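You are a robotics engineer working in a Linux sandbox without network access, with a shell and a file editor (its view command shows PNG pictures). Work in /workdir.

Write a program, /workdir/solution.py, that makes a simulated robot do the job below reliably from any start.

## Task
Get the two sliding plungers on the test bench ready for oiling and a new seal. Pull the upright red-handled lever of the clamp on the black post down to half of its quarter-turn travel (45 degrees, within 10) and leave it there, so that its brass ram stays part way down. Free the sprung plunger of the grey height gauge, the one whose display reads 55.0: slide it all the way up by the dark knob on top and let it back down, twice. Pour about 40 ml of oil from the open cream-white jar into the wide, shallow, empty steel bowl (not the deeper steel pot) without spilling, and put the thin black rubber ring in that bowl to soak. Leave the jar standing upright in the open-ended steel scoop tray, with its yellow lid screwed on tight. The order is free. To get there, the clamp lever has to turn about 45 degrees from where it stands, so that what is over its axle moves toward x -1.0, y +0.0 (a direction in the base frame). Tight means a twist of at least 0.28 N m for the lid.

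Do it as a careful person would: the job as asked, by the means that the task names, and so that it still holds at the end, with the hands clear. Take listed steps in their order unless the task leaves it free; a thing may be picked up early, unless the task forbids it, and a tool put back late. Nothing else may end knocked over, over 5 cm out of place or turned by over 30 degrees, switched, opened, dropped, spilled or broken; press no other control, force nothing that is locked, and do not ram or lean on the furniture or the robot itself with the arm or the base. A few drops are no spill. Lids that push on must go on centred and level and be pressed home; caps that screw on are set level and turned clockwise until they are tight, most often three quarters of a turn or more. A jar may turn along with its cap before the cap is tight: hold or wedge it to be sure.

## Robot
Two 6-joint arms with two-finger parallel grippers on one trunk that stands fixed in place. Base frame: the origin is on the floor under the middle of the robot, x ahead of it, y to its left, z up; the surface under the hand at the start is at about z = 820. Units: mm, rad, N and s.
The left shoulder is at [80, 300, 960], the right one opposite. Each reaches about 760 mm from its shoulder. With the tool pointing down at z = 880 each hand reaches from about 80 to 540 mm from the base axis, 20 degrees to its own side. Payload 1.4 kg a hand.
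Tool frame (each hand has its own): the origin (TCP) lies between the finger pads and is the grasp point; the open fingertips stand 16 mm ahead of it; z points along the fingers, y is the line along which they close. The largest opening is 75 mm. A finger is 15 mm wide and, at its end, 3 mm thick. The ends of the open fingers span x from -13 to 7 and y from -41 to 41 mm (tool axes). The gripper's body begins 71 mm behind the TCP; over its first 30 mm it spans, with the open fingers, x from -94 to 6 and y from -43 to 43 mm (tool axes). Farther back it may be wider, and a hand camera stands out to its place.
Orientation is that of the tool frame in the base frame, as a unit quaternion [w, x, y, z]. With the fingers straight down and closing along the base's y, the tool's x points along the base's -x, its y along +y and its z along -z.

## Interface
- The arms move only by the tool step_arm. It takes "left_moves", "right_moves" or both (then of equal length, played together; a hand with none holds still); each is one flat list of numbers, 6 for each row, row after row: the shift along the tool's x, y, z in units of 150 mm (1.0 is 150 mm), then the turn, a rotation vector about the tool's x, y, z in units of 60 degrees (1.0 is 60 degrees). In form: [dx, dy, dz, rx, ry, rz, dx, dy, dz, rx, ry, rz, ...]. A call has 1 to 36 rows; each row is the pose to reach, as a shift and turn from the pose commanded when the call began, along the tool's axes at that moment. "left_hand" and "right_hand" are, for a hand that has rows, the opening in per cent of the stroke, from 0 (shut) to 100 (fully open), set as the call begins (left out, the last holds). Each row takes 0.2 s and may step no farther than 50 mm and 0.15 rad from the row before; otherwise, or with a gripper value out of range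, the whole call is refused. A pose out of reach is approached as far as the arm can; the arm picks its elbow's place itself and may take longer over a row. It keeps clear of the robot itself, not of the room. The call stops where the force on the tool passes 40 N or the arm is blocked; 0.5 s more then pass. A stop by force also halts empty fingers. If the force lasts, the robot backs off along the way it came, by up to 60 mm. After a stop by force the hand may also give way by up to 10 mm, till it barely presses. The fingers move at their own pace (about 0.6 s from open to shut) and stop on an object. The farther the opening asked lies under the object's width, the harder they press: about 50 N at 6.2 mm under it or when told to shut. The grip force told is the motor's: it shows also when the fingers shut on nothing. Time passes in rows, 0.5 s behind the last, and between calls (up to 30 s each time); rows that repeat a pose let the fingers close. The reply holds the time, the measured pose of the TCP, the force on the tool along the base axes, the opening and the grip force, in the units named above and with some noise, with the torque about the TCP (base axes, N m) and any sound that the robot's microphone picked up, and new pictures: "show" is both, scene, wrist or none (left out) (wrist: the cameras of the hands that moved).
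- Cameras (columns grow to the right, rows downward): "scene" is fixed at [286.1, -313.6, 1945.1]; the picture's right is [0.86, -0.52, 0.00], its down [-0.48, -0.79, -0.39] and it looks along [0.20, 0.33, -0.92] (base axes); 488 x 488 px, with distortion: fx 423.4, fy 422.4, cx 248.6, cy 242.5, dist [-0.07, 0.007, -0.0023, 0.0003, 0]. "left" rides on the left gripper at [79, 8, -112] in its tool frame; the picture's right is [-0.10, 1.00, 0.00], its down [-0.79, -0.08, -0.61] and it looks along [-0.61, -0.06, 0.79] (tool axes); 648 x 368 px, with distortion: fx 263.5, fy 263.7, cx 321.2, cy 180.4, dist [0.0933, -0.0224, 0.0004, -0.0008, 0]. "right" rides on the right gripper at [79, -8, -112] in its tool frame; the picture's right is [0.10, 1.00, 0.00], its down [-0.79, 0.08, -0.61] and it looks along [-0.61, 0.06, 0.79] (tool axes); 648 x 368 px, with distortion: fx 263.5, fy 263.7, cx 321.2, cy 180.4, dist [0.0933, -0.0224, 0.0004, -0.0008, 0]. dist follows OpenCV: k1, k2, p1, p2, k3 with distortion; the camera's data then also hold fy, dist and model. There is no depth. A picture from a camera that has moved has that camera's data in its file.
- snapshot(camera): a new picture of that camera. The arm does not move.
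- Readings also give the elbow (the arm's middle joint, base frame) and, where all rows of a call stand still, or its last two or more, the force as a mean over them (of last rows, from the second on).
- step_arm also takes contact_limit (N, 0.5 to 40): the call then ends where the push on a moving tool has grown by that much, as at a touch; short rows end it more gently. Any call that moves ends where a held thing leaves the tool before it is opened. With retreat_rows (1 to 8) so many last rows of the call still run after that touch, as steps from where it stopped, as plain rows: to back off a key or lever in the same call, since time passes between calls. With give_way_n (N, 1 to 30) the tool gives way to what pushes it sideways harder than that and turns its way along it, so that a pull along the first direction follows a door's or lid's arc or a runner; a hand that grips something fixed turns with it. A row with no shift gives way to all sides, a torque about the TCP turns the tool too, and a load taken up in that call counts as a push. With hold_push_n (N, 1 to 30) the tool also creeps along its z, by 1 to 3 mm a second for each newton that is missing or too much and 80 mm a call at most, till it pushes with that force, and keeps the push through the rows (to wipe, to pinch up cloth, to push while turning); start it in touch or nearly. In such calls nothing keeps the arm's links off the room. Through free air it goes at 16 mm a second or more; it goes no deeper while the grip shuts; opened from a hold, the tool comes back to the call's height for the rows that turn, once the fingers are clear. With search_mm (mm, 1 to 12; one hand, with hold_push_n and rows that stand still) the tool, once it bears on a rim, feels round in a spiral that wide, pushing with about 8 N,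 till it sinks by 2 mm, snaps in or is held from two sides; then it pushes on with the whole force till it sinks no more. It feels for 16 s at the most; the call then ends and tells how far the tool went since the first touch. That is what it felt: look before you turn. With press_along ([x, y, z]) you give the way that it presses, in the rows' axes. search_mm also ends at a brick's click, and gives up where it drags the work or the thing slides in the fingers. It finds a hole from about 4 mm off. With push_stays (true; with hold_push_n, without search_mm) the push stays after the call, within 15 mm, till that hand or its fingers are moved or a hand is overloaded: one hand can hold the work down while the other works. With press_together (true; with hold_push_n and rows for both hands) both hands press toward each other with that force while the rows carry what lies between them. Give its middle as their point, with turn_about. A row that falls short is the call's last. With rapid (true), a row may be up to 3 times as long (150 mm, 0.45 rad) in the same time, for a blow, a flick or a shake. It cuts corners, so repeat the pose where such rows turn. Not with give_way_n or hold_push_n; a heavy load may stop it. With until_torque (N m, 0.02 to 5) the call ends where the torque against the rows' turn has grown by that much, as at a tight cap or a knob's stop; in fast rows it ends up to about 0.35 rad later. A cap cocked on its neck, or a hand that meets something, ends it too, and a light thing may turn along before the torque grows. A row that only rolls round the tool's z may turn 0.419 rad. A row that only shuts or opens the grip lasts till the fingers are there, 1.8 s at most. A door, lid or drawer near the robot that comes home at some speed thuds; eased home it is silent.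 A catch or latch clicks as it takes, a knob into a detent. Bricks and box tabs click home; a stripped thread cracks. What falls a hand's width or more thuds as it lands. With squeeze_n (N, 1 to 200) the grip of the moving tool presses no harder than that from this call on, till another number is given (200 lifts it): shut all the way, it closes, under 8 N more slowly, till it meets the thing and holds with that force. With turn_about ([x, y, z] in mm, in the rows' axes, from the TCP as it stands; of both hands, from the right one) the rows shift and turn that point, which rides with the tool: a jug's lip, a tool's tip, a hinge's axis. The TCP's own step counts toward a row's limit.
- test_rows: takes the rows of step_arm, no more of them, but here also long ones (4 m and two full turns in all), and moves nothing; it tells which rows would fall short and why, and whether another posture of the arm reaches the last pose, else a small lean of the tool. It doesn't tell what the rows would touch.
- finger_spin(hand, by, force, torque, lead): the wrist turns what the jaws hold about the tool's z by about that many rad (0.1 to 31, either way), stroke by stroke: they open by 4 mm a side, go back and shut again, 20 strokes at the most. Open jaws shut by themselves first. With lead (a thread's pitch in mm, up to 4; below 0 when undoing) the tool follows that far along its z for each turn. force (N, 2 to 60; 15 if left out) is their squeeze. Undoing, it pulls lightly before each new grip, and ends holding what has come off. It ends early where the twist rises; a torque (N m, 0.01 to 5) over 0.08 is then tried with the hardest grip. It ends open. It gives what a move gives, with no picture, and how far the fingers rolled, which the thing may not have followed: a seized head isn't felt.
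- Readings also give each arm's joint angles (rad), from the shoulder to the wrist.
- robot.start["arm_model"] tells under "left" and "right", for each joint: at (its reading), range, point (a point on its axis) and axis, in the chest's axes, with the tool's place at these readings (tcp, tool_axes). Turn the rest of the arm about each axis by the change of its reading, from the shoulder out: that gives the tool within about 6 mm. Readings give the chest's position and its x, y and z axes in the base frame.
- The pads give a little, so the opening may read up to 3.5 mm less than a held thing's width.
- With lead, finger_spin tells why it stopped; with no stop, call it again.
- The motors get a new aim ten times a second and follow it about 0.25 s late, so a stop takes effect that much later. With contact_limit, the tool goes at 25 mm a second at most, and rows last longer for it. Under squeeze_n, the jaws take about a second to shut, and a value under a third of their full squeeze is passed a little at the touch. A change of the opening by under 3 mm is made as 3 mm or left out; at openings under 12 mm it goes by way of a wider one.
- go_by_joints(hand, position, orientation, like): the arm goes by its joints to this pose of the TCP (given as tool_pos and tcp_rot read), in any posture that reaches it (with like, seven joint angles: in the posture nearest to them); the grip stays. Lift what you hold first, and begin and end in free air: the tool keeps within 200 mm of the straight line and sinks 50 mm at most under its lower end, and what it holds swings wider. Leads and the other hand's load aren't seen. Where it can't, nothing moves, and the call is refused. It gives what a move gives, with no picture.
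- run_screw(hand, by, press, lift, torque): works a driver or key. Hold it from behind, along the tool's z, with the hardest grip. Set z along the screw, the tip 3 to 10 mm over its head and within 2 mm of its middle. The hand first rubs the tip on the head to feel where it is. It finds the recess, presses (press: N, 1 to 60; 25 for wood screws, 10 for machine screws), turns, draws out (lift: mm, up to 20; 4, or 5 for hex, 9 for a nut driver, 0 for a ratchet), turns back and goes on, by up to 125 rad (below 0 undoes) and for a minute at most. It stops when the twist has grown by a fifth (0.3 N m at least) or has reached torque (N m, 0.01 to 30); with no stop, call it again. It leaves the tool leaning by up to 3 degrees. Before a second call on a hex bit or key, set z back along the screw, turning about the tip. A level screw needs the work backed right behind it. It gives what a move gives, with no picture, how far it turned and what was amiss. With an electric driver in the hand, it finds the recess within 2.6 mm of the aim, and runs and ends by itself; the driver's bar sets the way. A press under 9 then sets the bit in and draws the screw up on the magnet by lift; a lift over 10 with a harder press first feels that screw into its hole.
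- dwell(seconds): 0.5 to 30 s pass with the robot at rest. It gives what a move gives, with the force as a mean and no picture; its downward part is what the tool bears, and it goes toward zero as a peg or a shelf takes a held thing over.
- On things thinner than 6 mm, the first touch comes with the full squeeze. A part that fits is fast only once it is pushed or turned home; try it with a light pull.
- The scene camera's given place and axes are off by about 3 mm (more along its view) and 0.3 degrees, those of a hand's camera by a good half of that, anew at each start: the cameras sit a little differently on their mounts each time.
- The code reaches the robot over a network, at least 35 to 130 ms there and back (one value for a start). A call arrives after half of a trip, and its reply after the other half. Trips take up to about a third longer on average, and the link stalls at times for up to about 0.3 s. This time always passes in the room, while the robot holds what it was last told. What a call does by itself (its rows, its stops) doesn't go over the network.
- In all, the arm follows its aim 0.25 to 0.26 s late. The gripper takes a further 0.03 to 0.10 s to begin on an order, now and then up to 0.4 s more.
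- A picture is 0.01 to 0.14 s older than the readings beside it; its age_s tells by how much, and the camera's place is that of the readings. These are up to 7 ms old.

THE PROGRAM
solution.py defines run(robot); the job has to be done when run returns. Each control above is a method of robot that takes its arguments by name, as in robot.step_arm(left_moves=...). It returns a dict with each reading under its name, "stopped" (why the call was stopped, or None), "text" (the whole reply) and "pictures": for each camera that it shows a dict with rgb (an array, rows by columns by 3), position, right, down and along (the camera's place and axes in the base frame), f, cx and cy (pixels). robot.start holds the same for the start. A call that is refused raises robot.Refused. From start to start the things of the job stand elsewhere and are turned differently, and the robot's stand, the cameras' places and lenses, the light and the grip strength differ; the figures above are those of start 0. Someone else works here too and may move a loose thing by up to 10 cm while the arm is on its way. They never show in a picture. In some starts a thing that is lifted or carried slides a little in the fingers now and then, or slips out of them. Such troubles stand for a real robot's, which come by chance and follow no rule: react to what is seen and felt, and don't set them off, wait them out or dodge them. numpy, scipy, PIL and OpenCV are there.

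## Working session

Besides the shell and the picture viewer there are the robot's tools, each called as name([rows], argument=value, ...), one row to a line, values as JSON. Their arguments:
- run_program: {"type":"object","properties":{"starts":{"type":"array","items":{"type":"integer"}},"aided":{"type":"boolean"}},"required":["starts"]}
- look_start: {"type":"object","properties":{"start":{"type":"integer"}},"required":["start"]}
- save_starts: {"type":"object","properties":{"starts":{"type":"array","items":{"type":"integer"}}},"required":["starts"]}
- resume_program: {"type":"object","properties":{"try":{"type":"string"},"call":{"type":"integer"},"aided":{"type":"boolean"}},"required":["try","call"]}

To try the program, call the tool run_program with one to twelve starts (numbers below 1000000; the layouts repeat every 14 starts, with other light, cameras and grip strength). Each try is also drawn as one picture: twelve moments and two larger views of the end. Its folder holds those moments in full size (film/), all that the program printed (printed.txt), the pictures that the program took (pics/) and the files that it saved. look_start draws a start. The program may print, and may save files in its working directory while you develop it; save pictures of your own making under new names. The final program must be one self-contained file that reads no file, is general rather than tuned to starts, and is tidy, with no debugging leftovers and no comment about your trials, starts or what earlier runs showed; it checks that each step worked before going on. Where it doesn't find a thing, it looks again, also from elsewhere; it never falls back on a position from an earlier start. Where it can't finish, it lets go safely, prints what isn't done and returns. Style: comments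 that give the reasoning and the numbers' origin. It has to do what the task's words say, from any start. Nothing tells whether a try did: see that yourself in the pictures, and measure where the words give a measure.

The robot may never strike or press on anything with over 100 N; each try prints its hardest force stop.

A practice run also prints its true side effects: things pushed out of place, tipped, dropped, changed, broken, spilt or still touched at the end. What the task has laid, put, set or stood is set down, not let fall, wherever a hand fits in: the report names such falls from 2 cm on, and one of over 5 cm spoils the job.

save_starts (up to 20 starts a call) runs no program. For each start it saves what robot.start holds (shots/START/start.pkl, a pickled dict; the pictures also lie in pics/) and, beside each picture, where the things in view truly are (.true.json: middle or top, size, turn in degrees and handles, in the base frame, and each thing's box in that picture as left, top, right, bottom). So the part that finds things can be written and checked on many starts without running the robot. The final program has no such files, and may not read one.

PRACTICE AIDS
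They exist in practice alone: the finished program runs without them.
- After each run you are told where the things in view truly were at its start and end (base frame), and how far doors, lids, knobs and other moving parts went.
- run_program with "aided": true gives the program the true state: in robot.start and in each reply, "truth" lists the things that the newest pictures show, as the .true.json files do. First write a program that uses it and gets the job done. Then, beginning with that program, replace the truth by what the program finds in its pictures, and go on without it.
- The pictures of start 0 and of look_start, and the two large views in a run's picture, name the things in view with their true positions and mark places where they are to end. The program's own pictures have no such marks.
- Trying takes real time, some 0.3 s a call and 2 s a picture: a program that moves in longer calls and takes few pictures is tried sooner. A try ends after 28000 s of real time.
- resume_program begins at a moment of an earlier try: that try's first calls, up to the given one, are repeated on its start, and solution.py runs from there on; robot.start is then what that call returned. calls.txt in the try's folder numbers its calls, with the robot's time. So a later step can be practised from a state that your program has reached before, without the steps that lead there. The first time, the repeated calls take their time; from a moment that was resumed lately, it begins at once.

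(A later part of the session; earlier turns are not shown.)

run_program(starts=[56,57,58,59,60,61,62,63,64,65,66,68], aided=true)

```text
start 56: the program ran to its end; ended at 451 s after 291 calls; force stops 1, the hardest at 40 N; side effects: none; picture: runs/027_start56/film.png
truly, at the start (base frame, mm): clamp lever middle [638.0, -258.0, 1068.0], turned to 0.0 degrees (shut 0.0, open 90.0); gauge lifting knob middle [620.0, 60.0, 1030.0], slid to -0.0 (shut 0.0, open 40.0); rubber o-ring middle [303.0, -173.0, 822.0], turned -88.0 degrees; weigh bowl top [396.0, -167.0, 824.0], turned -7.0 degrees; assembly oil jar middle [459.0, 8.0, 864.0], turned -26.0 degrees; weighing bowl middle [396.0, -167.0, 848.0], turned -7.0 degrees; steel scoop tray top [399.0, 233.0, 822.0], turned 70.0 degrees; steel scoop tray middle [386.0, 212.0, 855.0], turned 70.0 degrees; dust cap middle [578.0, 432.0, 889.0], turned -180.0 degrees; water pot middle [600.0, -380.0, 865.0], turned 180.0 degrees; sample valve middle [622.0, 288.0, 862.0], turned -180.0 degrees; tally button middle [600.0, 192.0, 880.0], slid to -0.0 (shut 0.0, open 4.0); tally zero button middle [600.0, 165.0, 880.0], slid to -0.0 (shut 0.0, open 4.0); clamp ram middle [610.0, -230.0, 982.0], slid to 0.0 (shut 0.0, open 33.0); sample valve middle [622.0, 432.0, 862.0], turned -180.0 degrees; marker cap middle [573.0, -110.0, 830.0], turned -10.0 degrees
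truly, at the end (base frame, mm): clamp lever middle [590.0, -258.0, 1047.0], turned to 47.6 degrees (shut 0.0, open 90.0); gauge lifting knob middle [620.0, 60.0, 1030.0], slid to -0.0 (shut 0.0, open 40.0); weigh bowl top [396.0, -167.0, 824.0], turned -7.0 degrees; assembly oil jar middle [397.0, 233.0, 866.0], turned 168.0 degrees; weighing bowl middle [396.0, -167.0, 848.0], turned -7.0 degrees; lid middle [397.0, 233.0, 906.0], turned 168.0 degrees; steel scoop tray middle [386.0, 212.0, 855.0], turned 70.0 degrees; dust cap middle [578.0, 432.0, 889.0], turned -180.0 degrees; dust cap middle [578.0, 384.0, 889.0], turned -180.0 degrees; dust cap middle [578.0, 336.0, 889.0], turned -180.0 degrees; capped sample valve middle [578.0, 432.0, 862.0], turned -180.0 degrees; capped sample valve middle [578.0, 384.0, 862.0], turned -180.0 degrees; capped sample valve middle [578.0, 336.0, 862.0], turned -180.0 degrees; sponge middle [580.0, -495.0, 836.0]; water pot middle [600.0, -380.0, 865.0], turned 180.0 degrees; pass tray middle [575.0, 550.0, 840.0], turned -180.0 degrees
truly, parts that move: clamp lever turns from 0 (shut) to 90 (open) degrees: 0 at the start, 0 to 47.6 on the way, 47.6 at the end; gauge lifting knob slides from 0 (shut) to 40 (open) mm: -0 at the start, -0 to 40 on the way, -0 at the end; tally button slides from 0 (shut) to 4 (open) mm: -0 at the start, -0 to -0 on the way, -0 at the end; tally zero button slides from 0 (shut) to 4 (open) mm: -0 at the start, -0 to -0 on the way, -0 at the end; clamp ram slides from 0 (shut) to 33 (open) mm: 0 at the start, 0 to 17.4 on the way, 17.4 at the end; sprung seal head slides from 0 (shut) to 5 (open) mm: -0 at the start, -0 to -0 on the way, -0 at the end; tester power switch turns from 0 (shut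) to 60 (open) degrees: 0 at the start, 0 to 0 on the way, 0 at the end; test button slides from 0 (shut) to 4 (open) mm: -0 at the start, -0 to -0 on the way, -0 at the end
trouble: stopped in row 1 (right hand): the force on the tool passed its limit at 40 N (the readings are from after the stop)
poured 47 ml of 110
the lever stands at 48 degrees
all done

start 57: the program ran to its end; ended at 457 s after 305 calls; force stops 0; side effects: none; picture: runs/027_start57/film.png
truly, at the start (base frame, mm): clamp lever middle [688.0, -208.0, 1068.0], turned to 0.0 degrees (shut 0.0, open 90.0); gauge lifting knob middle [670.0, 110.0, 1030.0], slid to -0.0 (shut 0.0, open 40.0); rubber o-ring middle [321.0, -14.0, 822.0], turned -121.0 degrees; weigh bowl top [421.0, -158.0, 824.0], turned -96.0 degrees; assembly oil jar middle [431.0, -16.0, 864.0], turned -23.0 degrees; weighing bowl middle [421.0, -158.0, 848.0], turned -96.0 degrees; steel scoop tray middle [433.0, 334.0, 855.0], turned 106.0 degrees; lid middle [390.0, 80.0, 827.0], turned -180.0 degrees; dust cap middle [628.0, 386.0, 889.0], turned -180.0 degrees; capped sample valve middle [628.0, 386.0, 862.0], turned -180.0 degrees; water pot middle [650.0, -330.0, 865.0], turned 180.0 degrees; tally button middle [650.0, 242.0, 880.0], slid to -0.0 (shut 0.0, open 4.0); dust cap middle [628.0, 434.0, 889.0], turned -180.0 degrees; capped sample valve middle [628.0, 434.0, 862.0], turned -180.0 degrees; tally zero button middle [650.0, 215.0, 880.0], slid to -0.0 (shut 0.0, open 4.0); sponge middle [630.0, -445.0, 836.0]
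truly, at the end (base frame, mm): clamp lever middle [641.0, -208.0, 1048.0], turned to 46.6 degrees (shut 0.0, open 90.0); gauge lifting knob middle [670.0, 110.0, 1030.0], slid to -0.0 (shut 0.0, open 40.0); weigh bowl top [421.0, -158.0, 824.0], turned -96.0 degrees; assembly oil jar middle [431.0, 357.0, 866.0], turned -146.0 degrees; weighing bowl middle [421.0, -158.0, 848.0], turned -96.0 degrees; lid middle [431.0, 357.0, 906.0], turned -168.0 degrees; steel scoop tray middle [433.0, 334.0, 855.0], turned 106.0 degrees; dust cap middle [628.0, 434.0, 889.0], turned -180.0 degrees; dust cap middle [628.0, 386.0, 889.0], turned -180.0 degrees; dust cap middle [628.0, 482.0, 889.0], turned -180.0 degrees; capped sample valve middle [628.0, 434.0, 862.0], turned -180.0 degrees; capped sample valve middle [628.0, 386.0, 862.0], turned -180.0 degrees; sponge middle [630.0, -445.0, 836.0]; capped sample valve middle [628.0, 482.0, 862.0], turned -180.0 degrees; water pot middle [650.0, -330.0, 865.0], turned 180.0 degrees
truly, parts that move: clamp lever turns from 0 (shut) to 90 (open) degrees: 0 at the start, 0 to 46.6 on the way, 46.6 at the end; gauge lifting knob slides from 0 (shut) to 40 (open) mm: -0 at the start, -0 to 40 on the way, -0 at the end; tally button slides from 0 (shut) to 4 (open) mm: -0 at the start, -0 to -0 on the way, -0 at the end; tally zero button slides from 0 (shut) to 4 (open) mm: -0 at the start, -0 to -0 on the way, -0 at the end; clamp ram slides from 0 (shut) to 33 (open) mm: 0 at the start, 0 to 17.1 on the way, 17.1 at the end; sprung seal head slides from 0 (shut) to 5 (open) mm: -0 at the start, -0 to -0 on the way, -0 at the end; tester power switch turns from 0 (shut) to 60 (open) degrees: 0 at the start, 0 to 0 on the way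, 0 at the end; test button slides from 0 (shut) to 4 (open) mm: -0 at the start, -0 to -0 on the way, -0 at the end
poured 43 ml of 107
trouble: the gauge's knob does not show
trouble: the gauge's knob does not show
trouble: the gauge's knob does not show
the lever stands at 48 degrees
all done

start 58: the program ran to its end; ended at 541 s after 372 calls; force stops 0; side effects: none; picture: runs/027_start58/film.png
truly, at the start (base frame, mm): clamp lever middle [688.0, -258.0, 1068.0], turned to 0.0 degrees (shut 0.0, open 90.0); gauge lifting knob middle [670.0, 60.0, 1030.0], slid to -0.0 (shut 0.0, open 40.0); rubber o-ring middle [288.0, -158.0, 822.0], turned 100.0 degrees; weigh bowl top [425.0, -175.0, 824.0], turned 166.0 degrees; assembly oil jar middle [503.0, -40.0, 864.0], turned 101.0 degrees; weighing bowl middle [425.0, -175.0, 848.0], turned 166.0 degrees; steel scoop tray top [454.0, 217.0, 822.0], turned 73.0 degrees; steel scoop tray middle [442.0, 195.0, 855.0], turned 73.0 degrees; water pot middle [650.0, -380.0, 865.0], turned 180.0 degrees; lid middle [390.0, 30.0, 827.0], turned -180.0 degrees; clamp ram middle [660.0, -230.0, 982.0], slid to 0.0 (shut 0.0, open 33.0); marker cap middle [623.0, -110.0, 830.0], turned -10.0 degrees; sponge middle [630.0, -495.0, 836.0]; dust cap middle [628.0, 336.0, 889.0], turned -180.0 degrees; capped sample valve middle [628.0, 336.0, 862.0], turned -180.0 degrees; dust cap middle [628.0, 384.0, 889.0], turned -180.0 degrees
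truly, at the end (base frame, mm): clamp lever middle [641.0, -258.0, 1048.0], turned to 46.7 degrees (shut 0.0, open 90.0); gauge lifting knob middle [670.0, 60.0, 1030.0], slid to -0.0 (shut 0.0, open 40.0); weigh bowl top [425.0, -175.0, 824.0], turned 166.0 degrees; assembly oil jar middle [454.0, 216.0, 866.0], turned -32.0 degrees; weighing bowl middle [425.0, -175.0, 848.0], turned 166.0 degrees; lid middle [454.0, 216.0, 906.0], turned 177.0 degrees; steel scoop tray middle [442.0, 195.0, 855.0], turned 73.0 degrees; dust cap middle [628.0, 432.0, 889.0], turned -180.0 degrees; dust cap middle [628.0, 384.0, 889.0], turned -180.0 degrees; dust cap middle [628.0, 336.0, 889.0], turned -180.0 degrees; capped sample valve middle [628.0, 432.0, 862.0], turned -180.0 degrees; capped sample valve middle [628.0, 384.0, 862.0], turned -180.0 degrees; capped sample valve middle [628.0, 336.0, 862.0], turned -180.0 degrees; sponge middle [630.0, -495.0, 836.0]; water pot middle [650.0, -380.0, 865.0], turned 180.0 degrees; pass tray middle [625.0, 550.0, 840.0], turned -180.0 degrees
truly, parts that move: clamp lever turns from 0 (shut) to 90 (open) degrees: 0 at the start, 0 to 46.7 on the way, 46.7 at the end; gauge lifting knob slides from 0 (shut) to 40 (open) mm: -0 at the start, -0 to 40 on the way, -0 at the end; clamp ram slides from 0 (shut) to 33 (open) mm: 0 at the start, 0 to 17.1 on the way, 17.1 at the end; tally button slides from 0 (shut) to 4 (open) mm: -0 at the start, -0 to -0 on the way, -0 at the end; tally zero button slides from 0 (shut) to 4 (open) mm: -0 at the start, -0 to -0 on the way, -0 at the end; sprung seal head slides from 0 (shut) to 5 (open) mm: -0 at the start, -0 to -0 on the way, -0 at the end; tester power switch turns from 0 (shut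) to 60 (open) degrees: 0 at the start, 0 to 0 on the way, 0 at the end; test button slides from 0 (shut) to 4 (open) mm: -0 at the start, -0 to -0 on the way, -0 at the end
trouble: the fingers shut to 0.0 mm, not on the ring
poured 41 ml of 116
the lever stands at 49 degrees
all done

start 59: the program ran to its end; ended at 429 s after 289 calls; force stops 0; side effects: none; picture: runs/027_start59/film.png
truly, at the start (base frame, mm): clamp lever middle [688.0, -208.0, 1068.0], turned to 0.0 degrees (shut 0.0, open 90.0); gauge lifting knob middle [670.0, 110.0, 1030.0], slid to -0.0 (shut 0.0, open 40.0); rubber o-ring middle [436.0, -69.0, 822.0], turned -89.0 degrees; weigh bowl top [493.0, -239.0, 824.0], turned -8.0 degrees; assembly oil jar middle [513.0, 56.0, 864.0], turned 69.0 degrees; weighing bowl middle [493.0, -239.0, 848.0], turned -8.0 degrees; steel scoop tray top [438.0, 261.0, 822.0], turned 26.0 degrees; steel scoop tray middle [414.0, 255.0, 855.0], turned 26.0 degrees; lid middle [390.0, 80.0, 827.0], turned -180.0 degrees; dust cap middle [628.0, 386.0, 889.0], turned -180.0 degrees; capped sample valve middle [628.0, 386.0, 862.0], turned -180.0 degrees; water pot middle [650.0, -330.0, 865.0], turned 180.0 degrees; tally button middle [650.0, 242.0, 880.0], slid to -0.0 (shut 0.0, open 4.0); dust cap middle [628.0, 434.0, 889.0], turned -180.0 degrees; capped sample valve middle [628.0, 434.0, 862.0], turned -180.0 degrees; tally zero button middle [650.0, 215.0, 880.0], slid to -0.0 (shut 0.0, open 4.0)
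truly, at the end (base frame, mm): clamp lever middle [640.0, -208.0, 1047.0], turned to 47.6 degrees (shut 0.0, open 90.0); gauge lifting knob middle [670.0, 110.0, 1030.0], slid to -0.0 (shut 0.0, open 40.0); weigh bowl top [493.0, -239.0, 824.0], turned -8.0 degrees; assembly oil jar middle [437.0, 264.0, 866.0], turned -96.0 degrees; weighing bowl middle [493.0, -239.0, 848.0], turned -8.0 degrees; lid middle [437.0, 264.0, 906.0], turned 164.0 degrees; steel scoop tray middle [414.0, 255.0, 855.0], turned 26.0 degrees; dust cap middle [628.0, 434.0, 889.0], turned -180.0 degrees; dust cap middle [628.0, 386.0, 889.0], turned -180.0 degrees; dust cap middle [628.0, 482.0, 889.0], turned -180.0 degrees; capped sample valve middle [628.0, 434.0, 862.0], turned -180.0 degrees; capped sample valve middle [628.0, 386.0, 862.0], turned -180.0 degrees; capped sample valve middle [628.0, 482.0, 862.0], turned -180.0 degrees; sponge middle [630.0, -445.0, 836.0]; water pot middle [650.0, -330.0, 865.0], turned 180.0 degrees
truly, parts that move: clamp lever turns from 0 (shut) to 90 (open) degrees: 0 at the start, 0 to 47.6 on the way, 47.6 at the end; gauge lifting knob slides from 0 (shut) to 40 (open) mm: -0 at the start, -0 to 40 on the way, -0 at the end; tally button slides from 0 (shut) to 4 (open) mm: -0 at the start, -0 to -0 on the way, -0 at the end; tally zero button slides from 0 (shut) to 4 (open) mm: -0 at the start, -0 to -0 on the way, -0 at the end; clamp ram slides from 0 (shut) to 33 (open) mm: 0 at the start, 0 to 17.4 on the way, 17.4 at the end; sprung seal head slides from 0 (shut) to 5 (open) mm: -0 at the start, -0 to -0 on the way, -0 at the end; test button slides from 0 (shut) to 4 (open) mm: -0 at the start, -0 to -0 on the way, -0 at the end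; tester power switch turns from 0 (shut) to 60 (open) degrees: 0 at the start, 0 to 0 on the way, 0 at the end
poured 42 ml of 100
the lever stands at 49 degrees
all done

start 60: the program ran to its end; ended at 459 s after 308 calls; force stops 0; side effects: none; picture: runs/027_start60/film.png
truly, at the start (base frame, mm): clamp lever middle [688.0, -208.0, 1068.0], turned to 0.0 degrees (shut 0.0, open 90.0); gauge lifting knob middle [670.0, 110.0, 1030.0], slid to -0.0 (shut 0.0, open 40.0); rubber o-ring middle [381.0, -86.0, 822.0], turned -162.0 degrees; weigh bowl top [502.0, -93.0, 824.0], turned 143.0 degrees; assembly oil jar middle [502.0, 113.0, 864.0], turned 91.0 degrees; weighing bowl middle [502.0, -93.0, 848.0], turned 143.0 degrees; steel scoop tray top [381.0, 271.0, 822.0], turned -90.0 degrees; steel scoop tray middle [386.0, 295.0, 855.0], turned -90.0 degrees; lid middle [390.0, 80.0, 827.0], turned -180.0 degrees; capped sample valve middle [628.0, 386.0, 862.0], turned -180.0 degrees; water pot middle [650.0, -330.0, 865.0], turned 180.0 degrees; tally button middle [650.0, 242.0, 880.0], slid to -0.0 (shut 0.0, open 4.0); capped sample valve middle [628.0, 434.0, 862.0], turned -180.0 degrees; tally zero button middle [650.0, 215.0, 880.0], slid to -0.0 (shut 0.0, open 4.0); sponge middle [630.0, -445.0, 836.0]; sample valve middle [672.0, 338.0, 862.0], turned -180.0 degrees
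truly, at the end (base frame, mm): clamp lever middle [643.0, -208.0, 1050.0], turned to 43.8 degrees (shut 0.0, open 90.0); gauge lifting knob middle [670.0, 110.0, 1030.0], slid to -0.0 (shut 0.0, open 40.0); weigh bowl top [502.0, -93.0, 824.0], turned 143.0 degrees; assembly oil jar middle [383.0, 276.0, 866.0], turned -83.0 degrees; weighing bowl middle [502.0, -93.0, 848.0], turned 143.0 degrees; lid middle [383.0, 276.0, 906.0], turned 179.0 degrees; steel scoop tray middle [386.0, 295.0, 855.0], turned -90.0 degrees; capped sample valve middle [628.0, 434.0, 862.0], turned -180.0 degrees; capped sample valve middle [628.0, 386.0, 862.0], turned -180.0 degrees; sponge middle [630.0, -445.0, 836.0]; capped sample valve middle [628.0, 482.0, 862.0], turned -180.0 degrees; water pot middle [650.0, -330.0, 865.0], turned 180.0 degrees
truly, parts that move: clamp lever turns from 0 (shut) to 90 (open) degrees: 0 at the start, 0 to 43.8 on the way, 43.8 at the end; gauge lifting knob slides from 0 (shut) to 40 (open) mm: -0 at the start, -0 to 40 on the way, -0 at the end; tally button slides from 0 (shut) to 4 (open) mm: -0 at the start, -0 to -0 on the way, -0 at the end; tally zero button slides from 0 (shut) to 4 (open) mm: -0 at the start, -0 to -0 on the way, -0 at the end; clamp ram slides from 0 (shut) to 33 (open) mm: 0 at the start, 0 to 16.1 on the way, 16.1 at the end; sprung seal head slides from 0 (shut) to 5 (open) mm: -0 at the start, -0 to -0 on the way, -0 at the end; test button slides from 0 (shut) to 4 (open) mm: -0 at the start, -0 to -0 on the way, -0 at the end; tester power switch turns from 0 (shut) to 60 (open) degrees: 0 at the start, 0 to 0 on the way, 0 at the end
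poured 41 ml of 118
the lever stands at 44 degrees
all done

start 61: the program ran to its end; ended at 477 s after 326 calls; force stops 0; side effects: none; picture: runs/027_start61/film.png
truly, at the start (base frame, mm): clamp lever middle [688.0, -258.0, 1068.0], turned to 0.0 degrees (shut 0.0, open 90.0); gauge lifting knob middle [670.0, 60.0, 1030.0], slid to -0.0 (shut 0.0, open 40.0); rubber o-ring middle [331.0, -148.0, 822.0], turned -34.0 degrees; weigh bowl top [512.0, -209.0, 824.0], turned 14.0 degrees; assembly oil jar middle [485.0, -18.0, 864.0], turned -29.0 degrees; weighing bowl middle [512.0, -209.0, 848.0], turned 14.0 degrees; steel scoop tray top [389.0, 240.0, 822.0], turned -64.0 degrees; steel scoop tray middle [383.0, 264.0, 855.0], turned -64.0 degrees; dust cap middle [628.0, 336.0, 889.0], turned -180.0 degrees; capped sample valve middle [628.0, 336.0, 862.0], turned -180.0 degrees; dust cap middle [628.0, 384.0, 889.0], turned -180.0 degrees; capped sample valve middle [628.0, 384.0, 862.0], turned -180.0 degrees; dust cap middle [628.0, 432.0, 889.0], turned -180.0 degrees; capped sample valve middle [628.0, 432.0, 862.0], turned -180.0 degrees; water pot middle [650.0, -380.0, 865.0], turned 180.0 degrees; tally button middle [650.0, 192.0, 880.0], slid to -0.0 (shut 0.0, open 4.0)
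truly, at the end (base frame, mm): clamp lever middle [640.0, -258.0, 1047.0], turned to 47.5 degrees (shut 0.0, open 90.0); gauge lifting knob middle [670.0, 60.0, 1030.0], slid to -0.0 (shut 0.0, open 40.0); weigh bowl top [512.0, -209.0, 824.0], turned 14.0 degrees; assembly oil jar middle [389.0, 243.0, 866.0], turned -175.0 degrees; weighing bowl middle [512.0, -209.0, 848.0], turned 14.0 degrees; lid middle [389.0, 243.0, 906.0], turned 180.0 degrees; steel scoop tray middle [383.0, 264.0, 855.0], turned -64.0 degrees; dust cap middle [628.0, 432.0, 889.0], turned -180.0 degrees; dust cap middle [628.0, 384.0, 889.0], turned -180.0 degrees; dust cap middle [628.0, 336.0, 889.0], turned -180.0 degrees; capped sample valve middle [628.0, 432.0, 862.0], turned -180.0 degrees; capped sample valve middle [628.0, 384.0, 862.0], turned -180.0 degrees; capped sample valve middle [628.0, 336.0, 862.0], turned -180.0 degrees; sponge middle [630.0, -495.0, 836.0]; water pot middle [650.0, -380.0, 865.0], turned 180.0 degrees; pass tray middle [625.0, 550.0, 840.0], turned -180.0 degrees
truly, parts that move: clamp lever turns from 0 (shut) to 90 (open) degrees: 0 at the start, 0 to 47.5 on the way, 47.5 at the end; gauge lifting knob slides from 0 (shut) to 40 (open) mm: -0 at the start, -0 to 40 on the way, -0 at the end; tally button slides from 0 (shut) to 4 (open) mm: -0 at the start, -0 to -0 on the way, -0 at the end; tally zero button slides from 0 (shut) to 4 (open) mm: -0 at the start, -0 to -0 on the way, -0 at the end; clamp ram slides from 0 (shut) to 33 (open) mm: 0 at the start, 0 to 17.4 on the way, 17.4 at the end; sprung seal head slides from 0 (shut) to 5 (open) mm: -0 at the start, -0 to -0 on the way, -0 at the end; test button slides from 0 (shut) to 4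 (open) mm: -0 at the start, -0 to -0 on the way, -0 at the end; tester power switch turns from 0 (shut) to 60 (open) degrees: 0 at the start, 0 to 0 on the way, 0 at the end
poured 40 ml of 93
the lever stands at 49 degrees
all done

start 62: the program ran to its end; ended at 440 s after 288 calls; force stops 0; side effects: none; picture: runs/027_start62/film.png
truly, at the start (base frame, mm): clamp lever middle [688.0, -258.0, 1068.0], turned to 0.0 degrees (shut 0.0, open 90.0); gauge lifting knob middle [670.0, 60.0, 1030.0], slid to -0.0 (shut 0.0, open 40.0); rubber o-ring middle [380.0, -113.0, 822.0], turned -170.0 degrees; weigh bowl top [397.0, -247.0, 824.0], turned -153.0 degrees; assembly oil jar middle [463.0, -60.0, 864.0], turned 4.0 degrees; weighing bowl middle [397.0, -247.0, 848.0], turned -153.0 degrees; steel scoop tray top [436.0, 248.0, 822.0], turned 53.0 degrees; steel scoop tray middle [417.0, 232.0, 855.0], turned 53.0 degrees; capped sample valve middle [628.0, 336.0, 862.0], turned -180.0 degrees; dust cap middle [628.0, 432.0, 889.0], turned -180.0 degrees; water pot middle [650.0, -380.0, 865.0], turned 180.0 degrees; capped sample valve middle [628.0, 432.0, 862.0], turned -180.0 degrees; tally button middle [650.0, 192.0, 880.0], slid to -0.0 (shut 0.0, open 4.0); sample valve middle [672.0, 288.0, 862.0], turned -180.0 degrees; lid middle [390.0, 30.0, 827.0], turned -180.0 degrees; sample valve middle [672.0, 336.0, 862.0], turned -180.0 degrees
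truly, at the end (base frame, mm): clamp lever middle [640.0, -258.0, 1047.0], turned to 47.2 degrees (shut 0.0, open 90.0); gauge lifting knob middle [670.0, 60.0, 1030.0], slid to -0.0 (shut 0.0, open 40.0); rubber o-ring middle [392.0, -249.0, 826.0], turned 105.0 degrees; weigh bowl top [397.0, -247.0, 824.0], turned -153.0 degrees; assembly oil jar middle [433.0, 251.0, 866.0], turned -126.0 degrees; weighing bowl middle [397.0, -247.0, 848.0], turned -153.0 degrees; lid middle [433.0, 251.0, 906.0], turned -179.0 degrees; steel scoop tray middle [417.0, 232.0, 855.0], turned 53.0 degrees; dust cap middle [628.0, 432.0, 889.0], turned -180.0 degrees; dust cap middle [628.0, 384.0, 889.0], turned -180.0 degrees; dust cap middle [628.0, 336.0, 889.0], turned -180.0 degrees; capped sample valve middle [628.0, 432.0, 862.0], turned -180.0 degrees; capped sample valve middle [628.0, 384.0, 862.0], turned -180.0 degrees; capped sample valve middle [628.0, 336.0, 862.0], turned -180.0 degrees; sponge middle [630.0, -495.0, 836.0]; water pot middle [650.0, -380.0, 865.0], turned 180.0 degrees
truly, parts that move: clamp lever turns from 0 (shut) to 90 (open) degrees: 0 at the start, 0 to 47.2 on the way, 47.2 at the end; gauge lifting knob slides from 0 (shut) to 40 (open) mm: -0 at the start, -0 to 40 on the way, -0 at the end; tally button slides from 0 (shut) to 4 (open) mm: -0 at the start, -0 to -0 on the way, -0 at the end; clamp ram slides from 0 (shut) to 33 (open) mm: 0 at the start, 0 to 17.3 on the way, 17.3 at the end; tally zero button slides from 0 (shut) to 4 (open) mm: -0 at the start, -0 to -0 on the way, -0 at the end; sprung seal head slides from 0 (shut) to 5 (open) mm: -0 at the start, -0 to -0 on the way, -0 at the end; tester power switch turns from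 0 (shut) to 60 (open) degrees: 0 at the start, 0 to 0 on the way, 0 at the end; test button slides from 0 (shut) to 4 (open) mm: -0 at the start, -0 to -0 on the way, -0 at the end
trouble: the ring is not where it was
poured 41 ml of 103
the lever stands at 48 degrees
all done

start 63: the program ran to its end; ended at 409 s after 276 calls; force stops 0; side effects: none; picture: runs/027_start63/film.png
truly, at the start (base frame, mm): clamp lever middle [688.0, -208.0, 1068.0], turned to 0.0 degrees (shut 0.0, open 90.0); gauge lifting knob middle [670.0, 110.0, 1030.0], slid to -0.0 (shut 0.0, open 40.0); rubber o-ring middle [304.0, -89.0, 822.0], turned 153.0 degrees; weigh bowl top [462.0, -121.0, 824.0], turned -54.0 degrees; assembly oil jar middle [519.0, 50.0, 864.0], turned -132.0 degrees; weighing bowl middle [462.0, -121.0, 848.0], turned -54.0 degrees; steel scoop tray top [395.0, 268.0, 822.0], turned 76.0 degrees; steel scoop tray middle [384.0, 246.0, 855.0], turned 76.0 degrees; lid middle [390.0, 80.0, 827.0], turned -180.0 degrees; dust cap middle [628.0, 386.0, 889.0], turned -180.0 degrees; capped sample valve middle [628.0, 386.0, 862.0], turned -180.0 degrees; water pot middle [650.0, -330.0, 865.0], turned 180.0 degrees; tally button middle [650.0, 242.0, 880.0], slid to -0.0 (shut 0.0, open 4.0); dust cap middle [628.0, 434.0, 889.0], turned -180.0 degrees; tally zero button middle [650.0, 215.0, 880.0], slid to -0.0 (shut 0.0, open 4.0); capped sample valve middle [628.0, 434.0, 862.0], turned -180.0 degrees
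truly, at the end (base frame, mm): clamp lever middle [640.0, -208.0, 1047.0], turned to 47.7 degrees (shut 0.0, open 90.0); gauge lifting knob middle [670.0, 110.0, 1030.0], slid to -0.0 (shut 0.0, open 40.0); weigh bowl top [462.0, -121.0, 824.0], turned -54.0 degrees; assembly oil jar middle [396.0, 268.0, 866.0], turned 62.0 degrees; weighing bowl middle [462.0, -121.0, 848.0], turned -54.0 degrees; lid middle [396.0, 268.0, 906.0], turned 177.0 degrees; steel scoop tray middle [384.0, 246.0, 855.0], turned 76.0 degrees; dust cap middle [628.0, 434.0, 889.0], turned -180.0 degrees; dust cap middle [628.0, 386.0, 889.0], turned -180.0 degrees; dust cap middle [628.0, 482.0, 889.0], turned -180.0 degrees; capped sample valve middle [628.0, 434.0, 862.0], turned -180.0 degrees; capped sample valve middle [628.0, 386.0, 862.0], turned -180.0 degrees; sponge middle [630.0, -445.0, 836.0]; capped sample valve middle [628.0, 482.0, 862.0], turned -180.0 degrees; water pot middle [650.0, -330.0, 865.0], turned 180.0 degrees
truly, parts that move: clamp lever turns from 0 (shut) to 90 (open) degrees: 0 at the start, 0 to 47.7 on the way, 47.7 at the end; gauge lifting knob slides from 0 (shut) to 40 (open) mm: -0 at the start, -0 to 40 on the way, -0 at the end; tally button slides from 0 (shut) to 4 (open) mm: -0 at the start, -0 to -0 on the way, -0 at the end; tally zero button slides from 0 (shut) to 4 (open) mm: -0 at the start, -0 to -0 on the way, -0 at the end; clamp ram slides from 0 (shut) to 33 (open) mm: 0 at the start, 0 to 17.5 on the way, 17.5 at the end; sprung seal head slides from 0 (shut) to 5 (open) mm: -0 at the start, -0 to -0 on the way, -0 at the end; test button slides from 0 (shut) to 4 (open) mm: -0 at the start, -0 to -0 on the way, -0 at the end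; tester power switch turns from 0 (shut) to 60 (open) degrees: 0 at the start, 0 to 0 on the way, 0 at the end
poured 39 ml of 90
the lever stands at 48 degrees
all done

start 64: the program ran to its end; ended at 433 s after 283 calls; force stops 0; side effects: none; picture: runs/027_start64/film.png
truly, at the start (base frame, mm): clamp lever middle [688.0, -258.0, 1068.0], turned to 0.0 degrees (shut 0.0, open 90.0); gauge lifting knob middle [670.0, 60.0, 1030.0], slid to -0.0 (shut 0.0, open 40.0); rubber o-ring middle [399.0, -202.0, 822.0], turned -176.0 degrees; weigh bowl top [511.0, -170.0, 824.0], turned -107.0 degrees; assembly oil jar middle [482.0, -13.0, 864.0], turned 71.0 degrees; weighing bowl middle [511.0, -170.0, 848.0], turned -107.0 degrees; steel scoop tray top [495.0, 309.0, 822.0], turned 15.0 degrees; steel scoop tray middle [471.0, 308.0, 855.0], turned 15.0 degrees; capped sample valve middle [628.0, 336.0, 862.0], turned -180.0 degrees; capped sample valve middle [628.0, 384.0, 862.0], turned -180.0 degrees; dust cap middle [628.0, 432.0, 889.0], turned -180.0 degrees; water pot middle [650.0, -380.0, 865.0], turned 180.0 degrees; capped sample valve middle [628.0, 432.0, 862.0], turned -180.0 degrees; tally button middle [650.0, 192.0, 880.0], slid to -0.0 (shut 0.0, open 4.0); lid middle [390.0, 30.0, 827.0], turned -180.0 degrees; sample valve middle [672.0, 288.0, 862.0], turned -180.0 degrees
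truly, at the end (base frame, mm): clamp lever middle [639.0, -258.0, 1046.0], turned to 48.3 degrees (shut 0.0, open 90.0); gauge lifting knob middle [670.0, 60.0, 1030.0], slid to -0.0 (shut 0.0, open 40.0); weigh bowl top [511.0, -170.0, 824.0], turned -107.0 degrees; assembly oil jar middle [495.0, 310.0, 866.0], turned -106.0 degrees; weighing bowl middle [511.0, -170.0, 848.0], turned -107.0 degrees; lid middle [495.0, 310.0, 906.0], turned 131.0 degrees; steel scoop tray middle [471.0, 308.0, 855.0], turned 15.0 degrees; dust cap middle [628.0, 432.0, 889.0], turned -180.0 degrees; capped sample valve middle [628.0, 432.0, 862.0], turned -180.0 degrees; capped sample valve middle [628.0, 384.0, 862.0], turned -180.0 degrees; capped sample valve middle [628.0, 336.0, 862.0], turned -180.0 degrees; sponge middle [630.0, -495.0, 836.0]; water pot middle [650.0, -380.0, 865.0], turned 180.0 degrees; pass tray middle [625.0, 550.0, 840.0], turned -180.0 degrees; passed valve middle [632.0, 529.0, 831.0], turned -91.0 degrees
truly, parts that move: clamp lever turns from 0 (shut) to 90 (open) degrees: 0 at the start, 0 to 48.3 on the way, 48.3 at the end; gauge lifting knob slides from 0 (shut) to 40 (open) mm: -0 at the start, -0 to 40 on the way, -0 at the end; tally button slides from 0 (shut) to 4 (open) mm: -0 at the start, -0 to -0 on the way, -0 at the end; clamp ram slides from 0 (shut) to 33 (open) mm: 0 at the start, 0 to 17.7 on the way, 17.7 at the end; tally zero button slides from 0 (shut) to 4 (open) mm: -0 at the start, -0 to -0 on the way, -0 at the end; sprung seal head slides from 0 (shut) to 5 (open) mm: -0 at the start, -0 to -0 on the way, -0 at the end; test button slides from 0 (shut) to 4 (open) mm: -0 at the start, -0 to -0 on the way, -0 at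 the end; tester power switch turns from 0 (shut) to 60 (open) degrees: 0 at the start, 0 to 0 on the way, 0 at the end
poured 39 ml of 96
the lever stands at 49 degrees
all done

start 65: the program ran to its end; ended at 457 s after 309 calls; force stops 0; side effects: none; picture: runs/027_start65/film.png
truly, at the start (base frame, mm): clamp lever middle [688.0, -258.0, 1068.0], turned to 0.0 degrees (shut 0.0, open 90.0); gauge lifting knob middle [670.0, 60.0, 1030.0], slid to -0.0 (shut 0.0, open 40.0); rubber o-ring middle [300.0, -41.0, 822.0], turned -124.0 degrees; weigh bowl top [419.0, -183.0, 824.0], turned 42.0 degrees; assembly oil jar middle [495.0, 9.0, 864.0], turned 90.0 degrees; weighing bowl middle [419.0, -183.0, 848.0], turned 42.0 degrees; steel scoop tray top [426.0, 193.0, 822.0], turned 95.0 degrees; steel scoop tray middle [423.0, 168.0, 855.0], turned 95.0 degrees; capped sample valve middle [628.0, 336.0, 862.0], turned -180.0 degrees; capped sample valve middle [628.0, 384.0, 862.0], turned -180.0 degrees; capped sample valve middle [628.0, 432.0, 862.0], turned -180.0 degrees; water pot middle [650.0, -380.0, 865.0], turned 180.0 degrees; tally button middle [650.0, 192.0, 880.0], slid to -0.0 (shut 0.0, open 4.0); sample valve middle [672.0, 288.0, 862.0], turned -180.0 degrees; lid middle [390.0, 30.0, 827.0], turned -180.0 degrees; sample valve middle [672.0, 336.0, 862.0], turned -180.0 degrees
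truly, at the end (base frame, mm): clamp lever middle [642.0, -258.0, 1049.0], turned to 45.2 degrees (shut 0.0, open 90.0); gauge lifting knob middle [670.0, 60.0, 1030.0], slid to -0.0 (shut 0.0, open 40.0); weigh bowl top [419.0, -183.0, 824.0], turned 42.0 degrees; assembly oil jar middle [425.0, 191.0, 866.0], turned -83.0 degrees; weighing bowl middle [419.0, -183.0, 848.0], turned 42.0 degrees; lid middle [425.0, 191.0, 906.0], turned 159.0 degrees; steel scoop tray middle [423.0, 168.0, 855.0], turned 95.0 degrees; capped sample valve middle [628.0, 384.0, 862.0], turned -180.0 degrees; capped sample valve middle [628.0, 432.0, 862.0], turned -180.0 degrees; capped sample valve middle [628.0, 336.0, 862.0], turned -180.0 degrees; sponge middle [630.0, -495.0, 836.0]; water pot middle [650.0, -380.0, 865.0], turned 180.0 degrees; pass tray middle [625.0, 550.0, 840.0], turned -180.0 degrees; passed valve middle [632.0, 529.0, 831.0], turned -91.0 degrees
truly, parts that move: clamp lever turns from 0 (shut) to 90 (open) degrees: 0 at the start, 0 to 45.2 on the way, 45.2 at the end; gauge lifting knob slides from 0 (shut) to 40 (open) mm: -0 at the start, -0 to 40 on the way, -0 at the end; tally button slides from 0 (shut) to 4 (open) mm: -0 at the start, -0 to -0 on the way, -0 at the end; clamp ram slides from 0 (shut) to 33 (open) mm: 0 at the start, 0 to 16.6 on the way, 16.6 at the end; tally zero button slides from 0 (shut) to 4 (open) mm: -0 at the start, -0 to -0 on the way, -0 at the end; sprung seal head slides from 0 (shut) to 5 (open) mm: -0 at the start, -0 to -0 on the way, -0 at the end; tester power switch turns from 0 (shut) to 60 (open) degrees: 0 at the start, 0 to 0 on the way, 0 at the end; test button slides from 0 (shut) to 4 (open) mm: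 -0 at the start, -0 to -0 on the way, -0 at the end
poured 40 ml of 97
the lever stands at 44 degrees
all done

start 66: the program ran to its end; ended at 421 s after 275 calls; force stops 0; side effects: none; picture: runs/027_start66/film.png
truly, at the start (base frame, mm): clamp lever middle [638.0, -258.0, 1068.0], turned to 0.0 degrees (shut 0.0, open 90.0); gauge lifting knob middle [620.0, 60.0, 1030.0], slid to -0.0 (shut 0.0, open 40.0); rubber o-ring middle [350.0, -151.0, 822.0], turned 2.0 degrees; weigh bowl top [453.0, -181.0, 824.0], turned 95.0 degrees; assembly oil jar middle [448.0, 10.0, 864.0], turned 35.0 degrees; weighing bowl middle [453.0, -181.0, 848.0], turned 95.0 degrees; steel scoop tray top [416.0, 228.0, 822.0], turned -144.0 degrees; steel scoop tray middle [438.0, 238.0, 855.0], turned -144.0 degrees; capped sample valve middle [578.0, 336.0, 862.0], turned -180.0 degrees; water pot middle [600.0, -380.0, 865.0], turned 180.0 degrees; dust cap middle [578.0, 432.0, 889.0], turned -180.0 degrees; sample valve middle [622.0, 288.0, 862.0], turned -180.0 degrees; tally button middle [600.0, 192.0, 880.0], slid to -0.0 (shut 0.0, open 4.0); sample valve middle [622.0, 336.0, 862.0], turned -180.0 degrees; tally zero button middle [600.0, 165.0, 880.0], slid to -0.0 (shut 0.0, open 4.0); sample valve middle [622.0, 384.0, 862.0], turned -180.0 degrees
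truly, at the end (base frame, mm): clamp lever middle [591.0, -258.0, 1048.0], turned to 46.0 degrees (shut 0.0, open 90.0); gauge lifting knob middle [620.0, 60.0, 1030.0], slid to -0.0 (shut 0.0, open 40.0); weigh bowl top [453.0, -181.0, 824.0], turned 95.0 degrees; assembly oil jar middle [422.0, 227.0, 866.0], turned -130.0 degrees; weighing bowl middle [453.0, -181.0, 848.0], turned 95.0 degrees; lid middle [422.0, 227.0, 906.0], turned 168.0 degrees; steel scoop tray middle [438.0, 238.0, 855.0], turned -144.0 degrees; dust cap middle [578.0, 432.0, 889.0], turned -180.0 degrees; capped sample valve middle [578.0, 432.0, 862.0], turned -180.0 degrees; capped sample valve middle [578.0, 384.0, 862.0], turned -180.0 degrees; capped sample valve middle [578.0, 336.0, 862.0], turned -180.0 degrees; sponge middle [580.0, -495.0, 836.0]; water pot middle [600.0, -380.0, 865.0], turned 180.0 degrees; pass tray middle [575.0, 550.0, 840.0], turned -180.0 degrees; passed valve middle [582.0, 529.0, 831.0], turned -91.0 degrees; sample valve middle [622.0, 432.0, 862.0], turned -180.0 degrees
truly, parts that move: clamp lever turns from 0 (shut) to 90 (open) degrees: 0 at the start, 0 to 46 on the way, 46 at the end; gauge lifting knob slides from 0 (shut) to 40 (open) mm: -0 at the start, -0 to 40 on the way, -0 at the end; tally button slides from 0 (shut) to 4 (open) mm: -0 at the start, -0 to -0 on the way, -0 at the end; tally zero button slides from 0 (shut) to 4 (open) mm: -0 at the start, -0 to -0 on the way, -0 at the end; clamp ram slides from 0 (shut) to 33 (open) mm: 0 at the start, 0 to 16.9 on the way, 16.9 at the end; sprung seal head slides from 0 (shut) to 5 (open) mm: -0 at the start, -0 to -0 on the way, -0 at the end; test button slides from 0 (shut)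 to 4 (open) mm: -0 at the start, -0 to -0 on the way, -0 at the end; tester power switch turns from 0 (shut) to 60 (open) degrees: 0 at the start, 0 to 0 on the way, 0 at the end
poured 37 ml of 90
the lever stands at 45 degrees
all done

start 68: the program ran to its end; ended at 569 s after 373 calls; force stops 0; side effects: none; picture: runs/027_start68/film.png
truly, at the start (base frame, mm): clamp lever middle [688.0, -258.0, 1068.0], turned to 0.0 degrees (shut 0.0, open 90.0); gauge lifting knob middle [670.0, 60.0, 1030.0], slid to -0.0 (shut 0.0, open 40.0); rubber o-ring middle [385.0, -212.0, 822.0], turned -37.0 degrees; weigh bowl top [503.0, -203.0, 824.0], turned 20.0 degrees; assembly oil jar middle [453.0, -46.0, 864.0], turned 92.0 degrees; weighing bowl middle [503.0, -203.0, 848.0], turned 20.0 degrees; steel scoop tray top [353.0, 206.0, 822.0], turned 151.0 degrees; steel scoop tray middle [372.0, 190.0, 855.0], turned 151.0 degrees; capped sample valve middle [628.0, 336.0, 862.0], turned -180.0 degrees; capped sample valve middle [628.0, 384.0, 862.0], turned -180.0 degrees; water pot middle [650.0, -380.0, 865.0], turned 180.0 degrees; capped sample valve middle [628.0, 432.0, 862.0], turned -180.0 degrees; lid middle [390.0, 30.0, 827.0], turned -180.0 degrees; tally button middle [650.0, 192.0, 880.0], slid to -0.0 (shut 0.0, open 4.0); sample valve middle [672.0, 288.0, 862.0], turned -180.0 degrees; sample valve middle [672.0, 336.0, 862.0], turned -180.0 degrees
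truly, at the end (base frame, mm): clamp lever middle [640.0, -258.0, 1047.0], turned to 47.9 degrees (shut 0.0, open 90.0); gauge lifting knob middle [670.0, 60.0, 1030.0], slid to -0.0 (shut 0.0, open 40.0); weigh bowl top [503.0, -203.0, 824.0], turned 20.0 degrees; assembly oil jar middle [354.0, 201.0, 866.0], turned -50.0 degrees; weighing bowl middle [503.0, -203.0, 848.0], turned 20.0 degrees; lid middle [354.0, 201.0, 906.0], turned 156.0 degrees; steel scoop tray middle [372.0, 190.0, 855.0], turned 151.0 degrees; capped sample valve middle [628.0, 432.0, 862.0], turned -180.0 degrees; capped sample valve middle [628.0, 384.0, 862.0], turned -180.0 degrees; capped sample valve middle [628.0, 336.0, 862.0], turned -180.0 degrees; sponge middle [630.0, -495.0, 836.0]; pass tray middle [625.0, 550.0, 840.0], turned -180.0 degrees; water pot middle [650.0, -380.0, 865.0], turned 180.0 degrees; passed valve middle [632.0, 529.0, 831.0], turned -91.0 degrees
truly, parts that move: clamp lever turns from 0 (shut) to 90 (open) degrees: 0 at the start, 0 to 47.9 on the way, 47.9 at the end; gauge lifting knob slides from 0 (shut) to 40 (open) mm: -0 at the start, -0 to 39.2 on the way, -0 at the end; tally button slides from 0 (shut) to 4 (open) mm: -0 at the start, -0 to -0 on the way, -0 at the end; clamp ram slides from 0 (shut) to 33 (open) mm: 0 at the start, 0 to 17.6 on the way, 17.6 at the end; tally zero button slides from 0 (shut) to 4 (open) mm: -0 at the start, -0 to -0 on the way, -0 at the end; sprung seal head slides from 0 (shut) to 5 (open) mm: -0 at the start, -0 to -0 on the way, -0 at the end; test button slides from 0 (shut) to 4 (open) mm: -0 at the start, -0 to -0 on the way, -0 at the end; tester power switch turns from 0 (shut) to 60 (open) degrees: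 0 at the start, 0 to 0 on the way, 0 at the end
trouble: the ring is not where it was
trouble: the ring is not where it was
poured 37 ml of 123
the lever stands at 50 degrees
all done
```

```bash
cd /workdir/runs; n=$(grep -n "STOP" 027_start56/out.txt | cut -d: -f1); sed -n "$((n-42)),$((n+50))p" 027_start56/out.txt | cut -c1-175
```

```text
sed: invalid option -- '2'
Usage: sed [OPTION]... {script-only-if-no-other-script} [input-file]...

  -n, --quiet, --silent
                 suppress automatic printing of pattern space
      --debug
                 annotate program execution
  -e script, --expression=script
                 add the script to the commands to be executed
  -f script-file, --file=script-file
                 add the contents of script-file to the commands to be executed
  --follow-symlinks
                 follow symlinks when processing in place
  -i[SUFFIX], --in-place[=SUFFIX]
                 edit files in place (makes backup if SUFFIX supplied)
  -l N, --line-length=N
                 specify the desired line-wrap length for the 'l' command
  --posix
                 disable all GNU extensions.
  -E, -r, --regexp-extended
                 use extended regular expressions in the script
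                 (for portability use POSIX -E).
  -s, --separate
                 consider files as separate rather than as a single,
                 continuous long stream.
      --sandbox
                 operate in sandbox mode (disable e/r/w commands).
  -u, --unbuffered
                 load minimal amounts of data from the input files and flush
                 the output buffers more often
  -z, --null-data
                 separate lines by NUL characters
      --help     display this help and exit
      --version  output version information and exit

If no -e, --expression, -f, or --file option is given, then the first
non-option argument is taken as the sed script to interpret.  All
remaining arguments are names of input files; if no input files are
specified, then the standard input is read.

GNU sed home page: <https://www.gnu.org/software/sed/>.
General help using GNU software: <https://www.gnu.org/gethelp/>.
```

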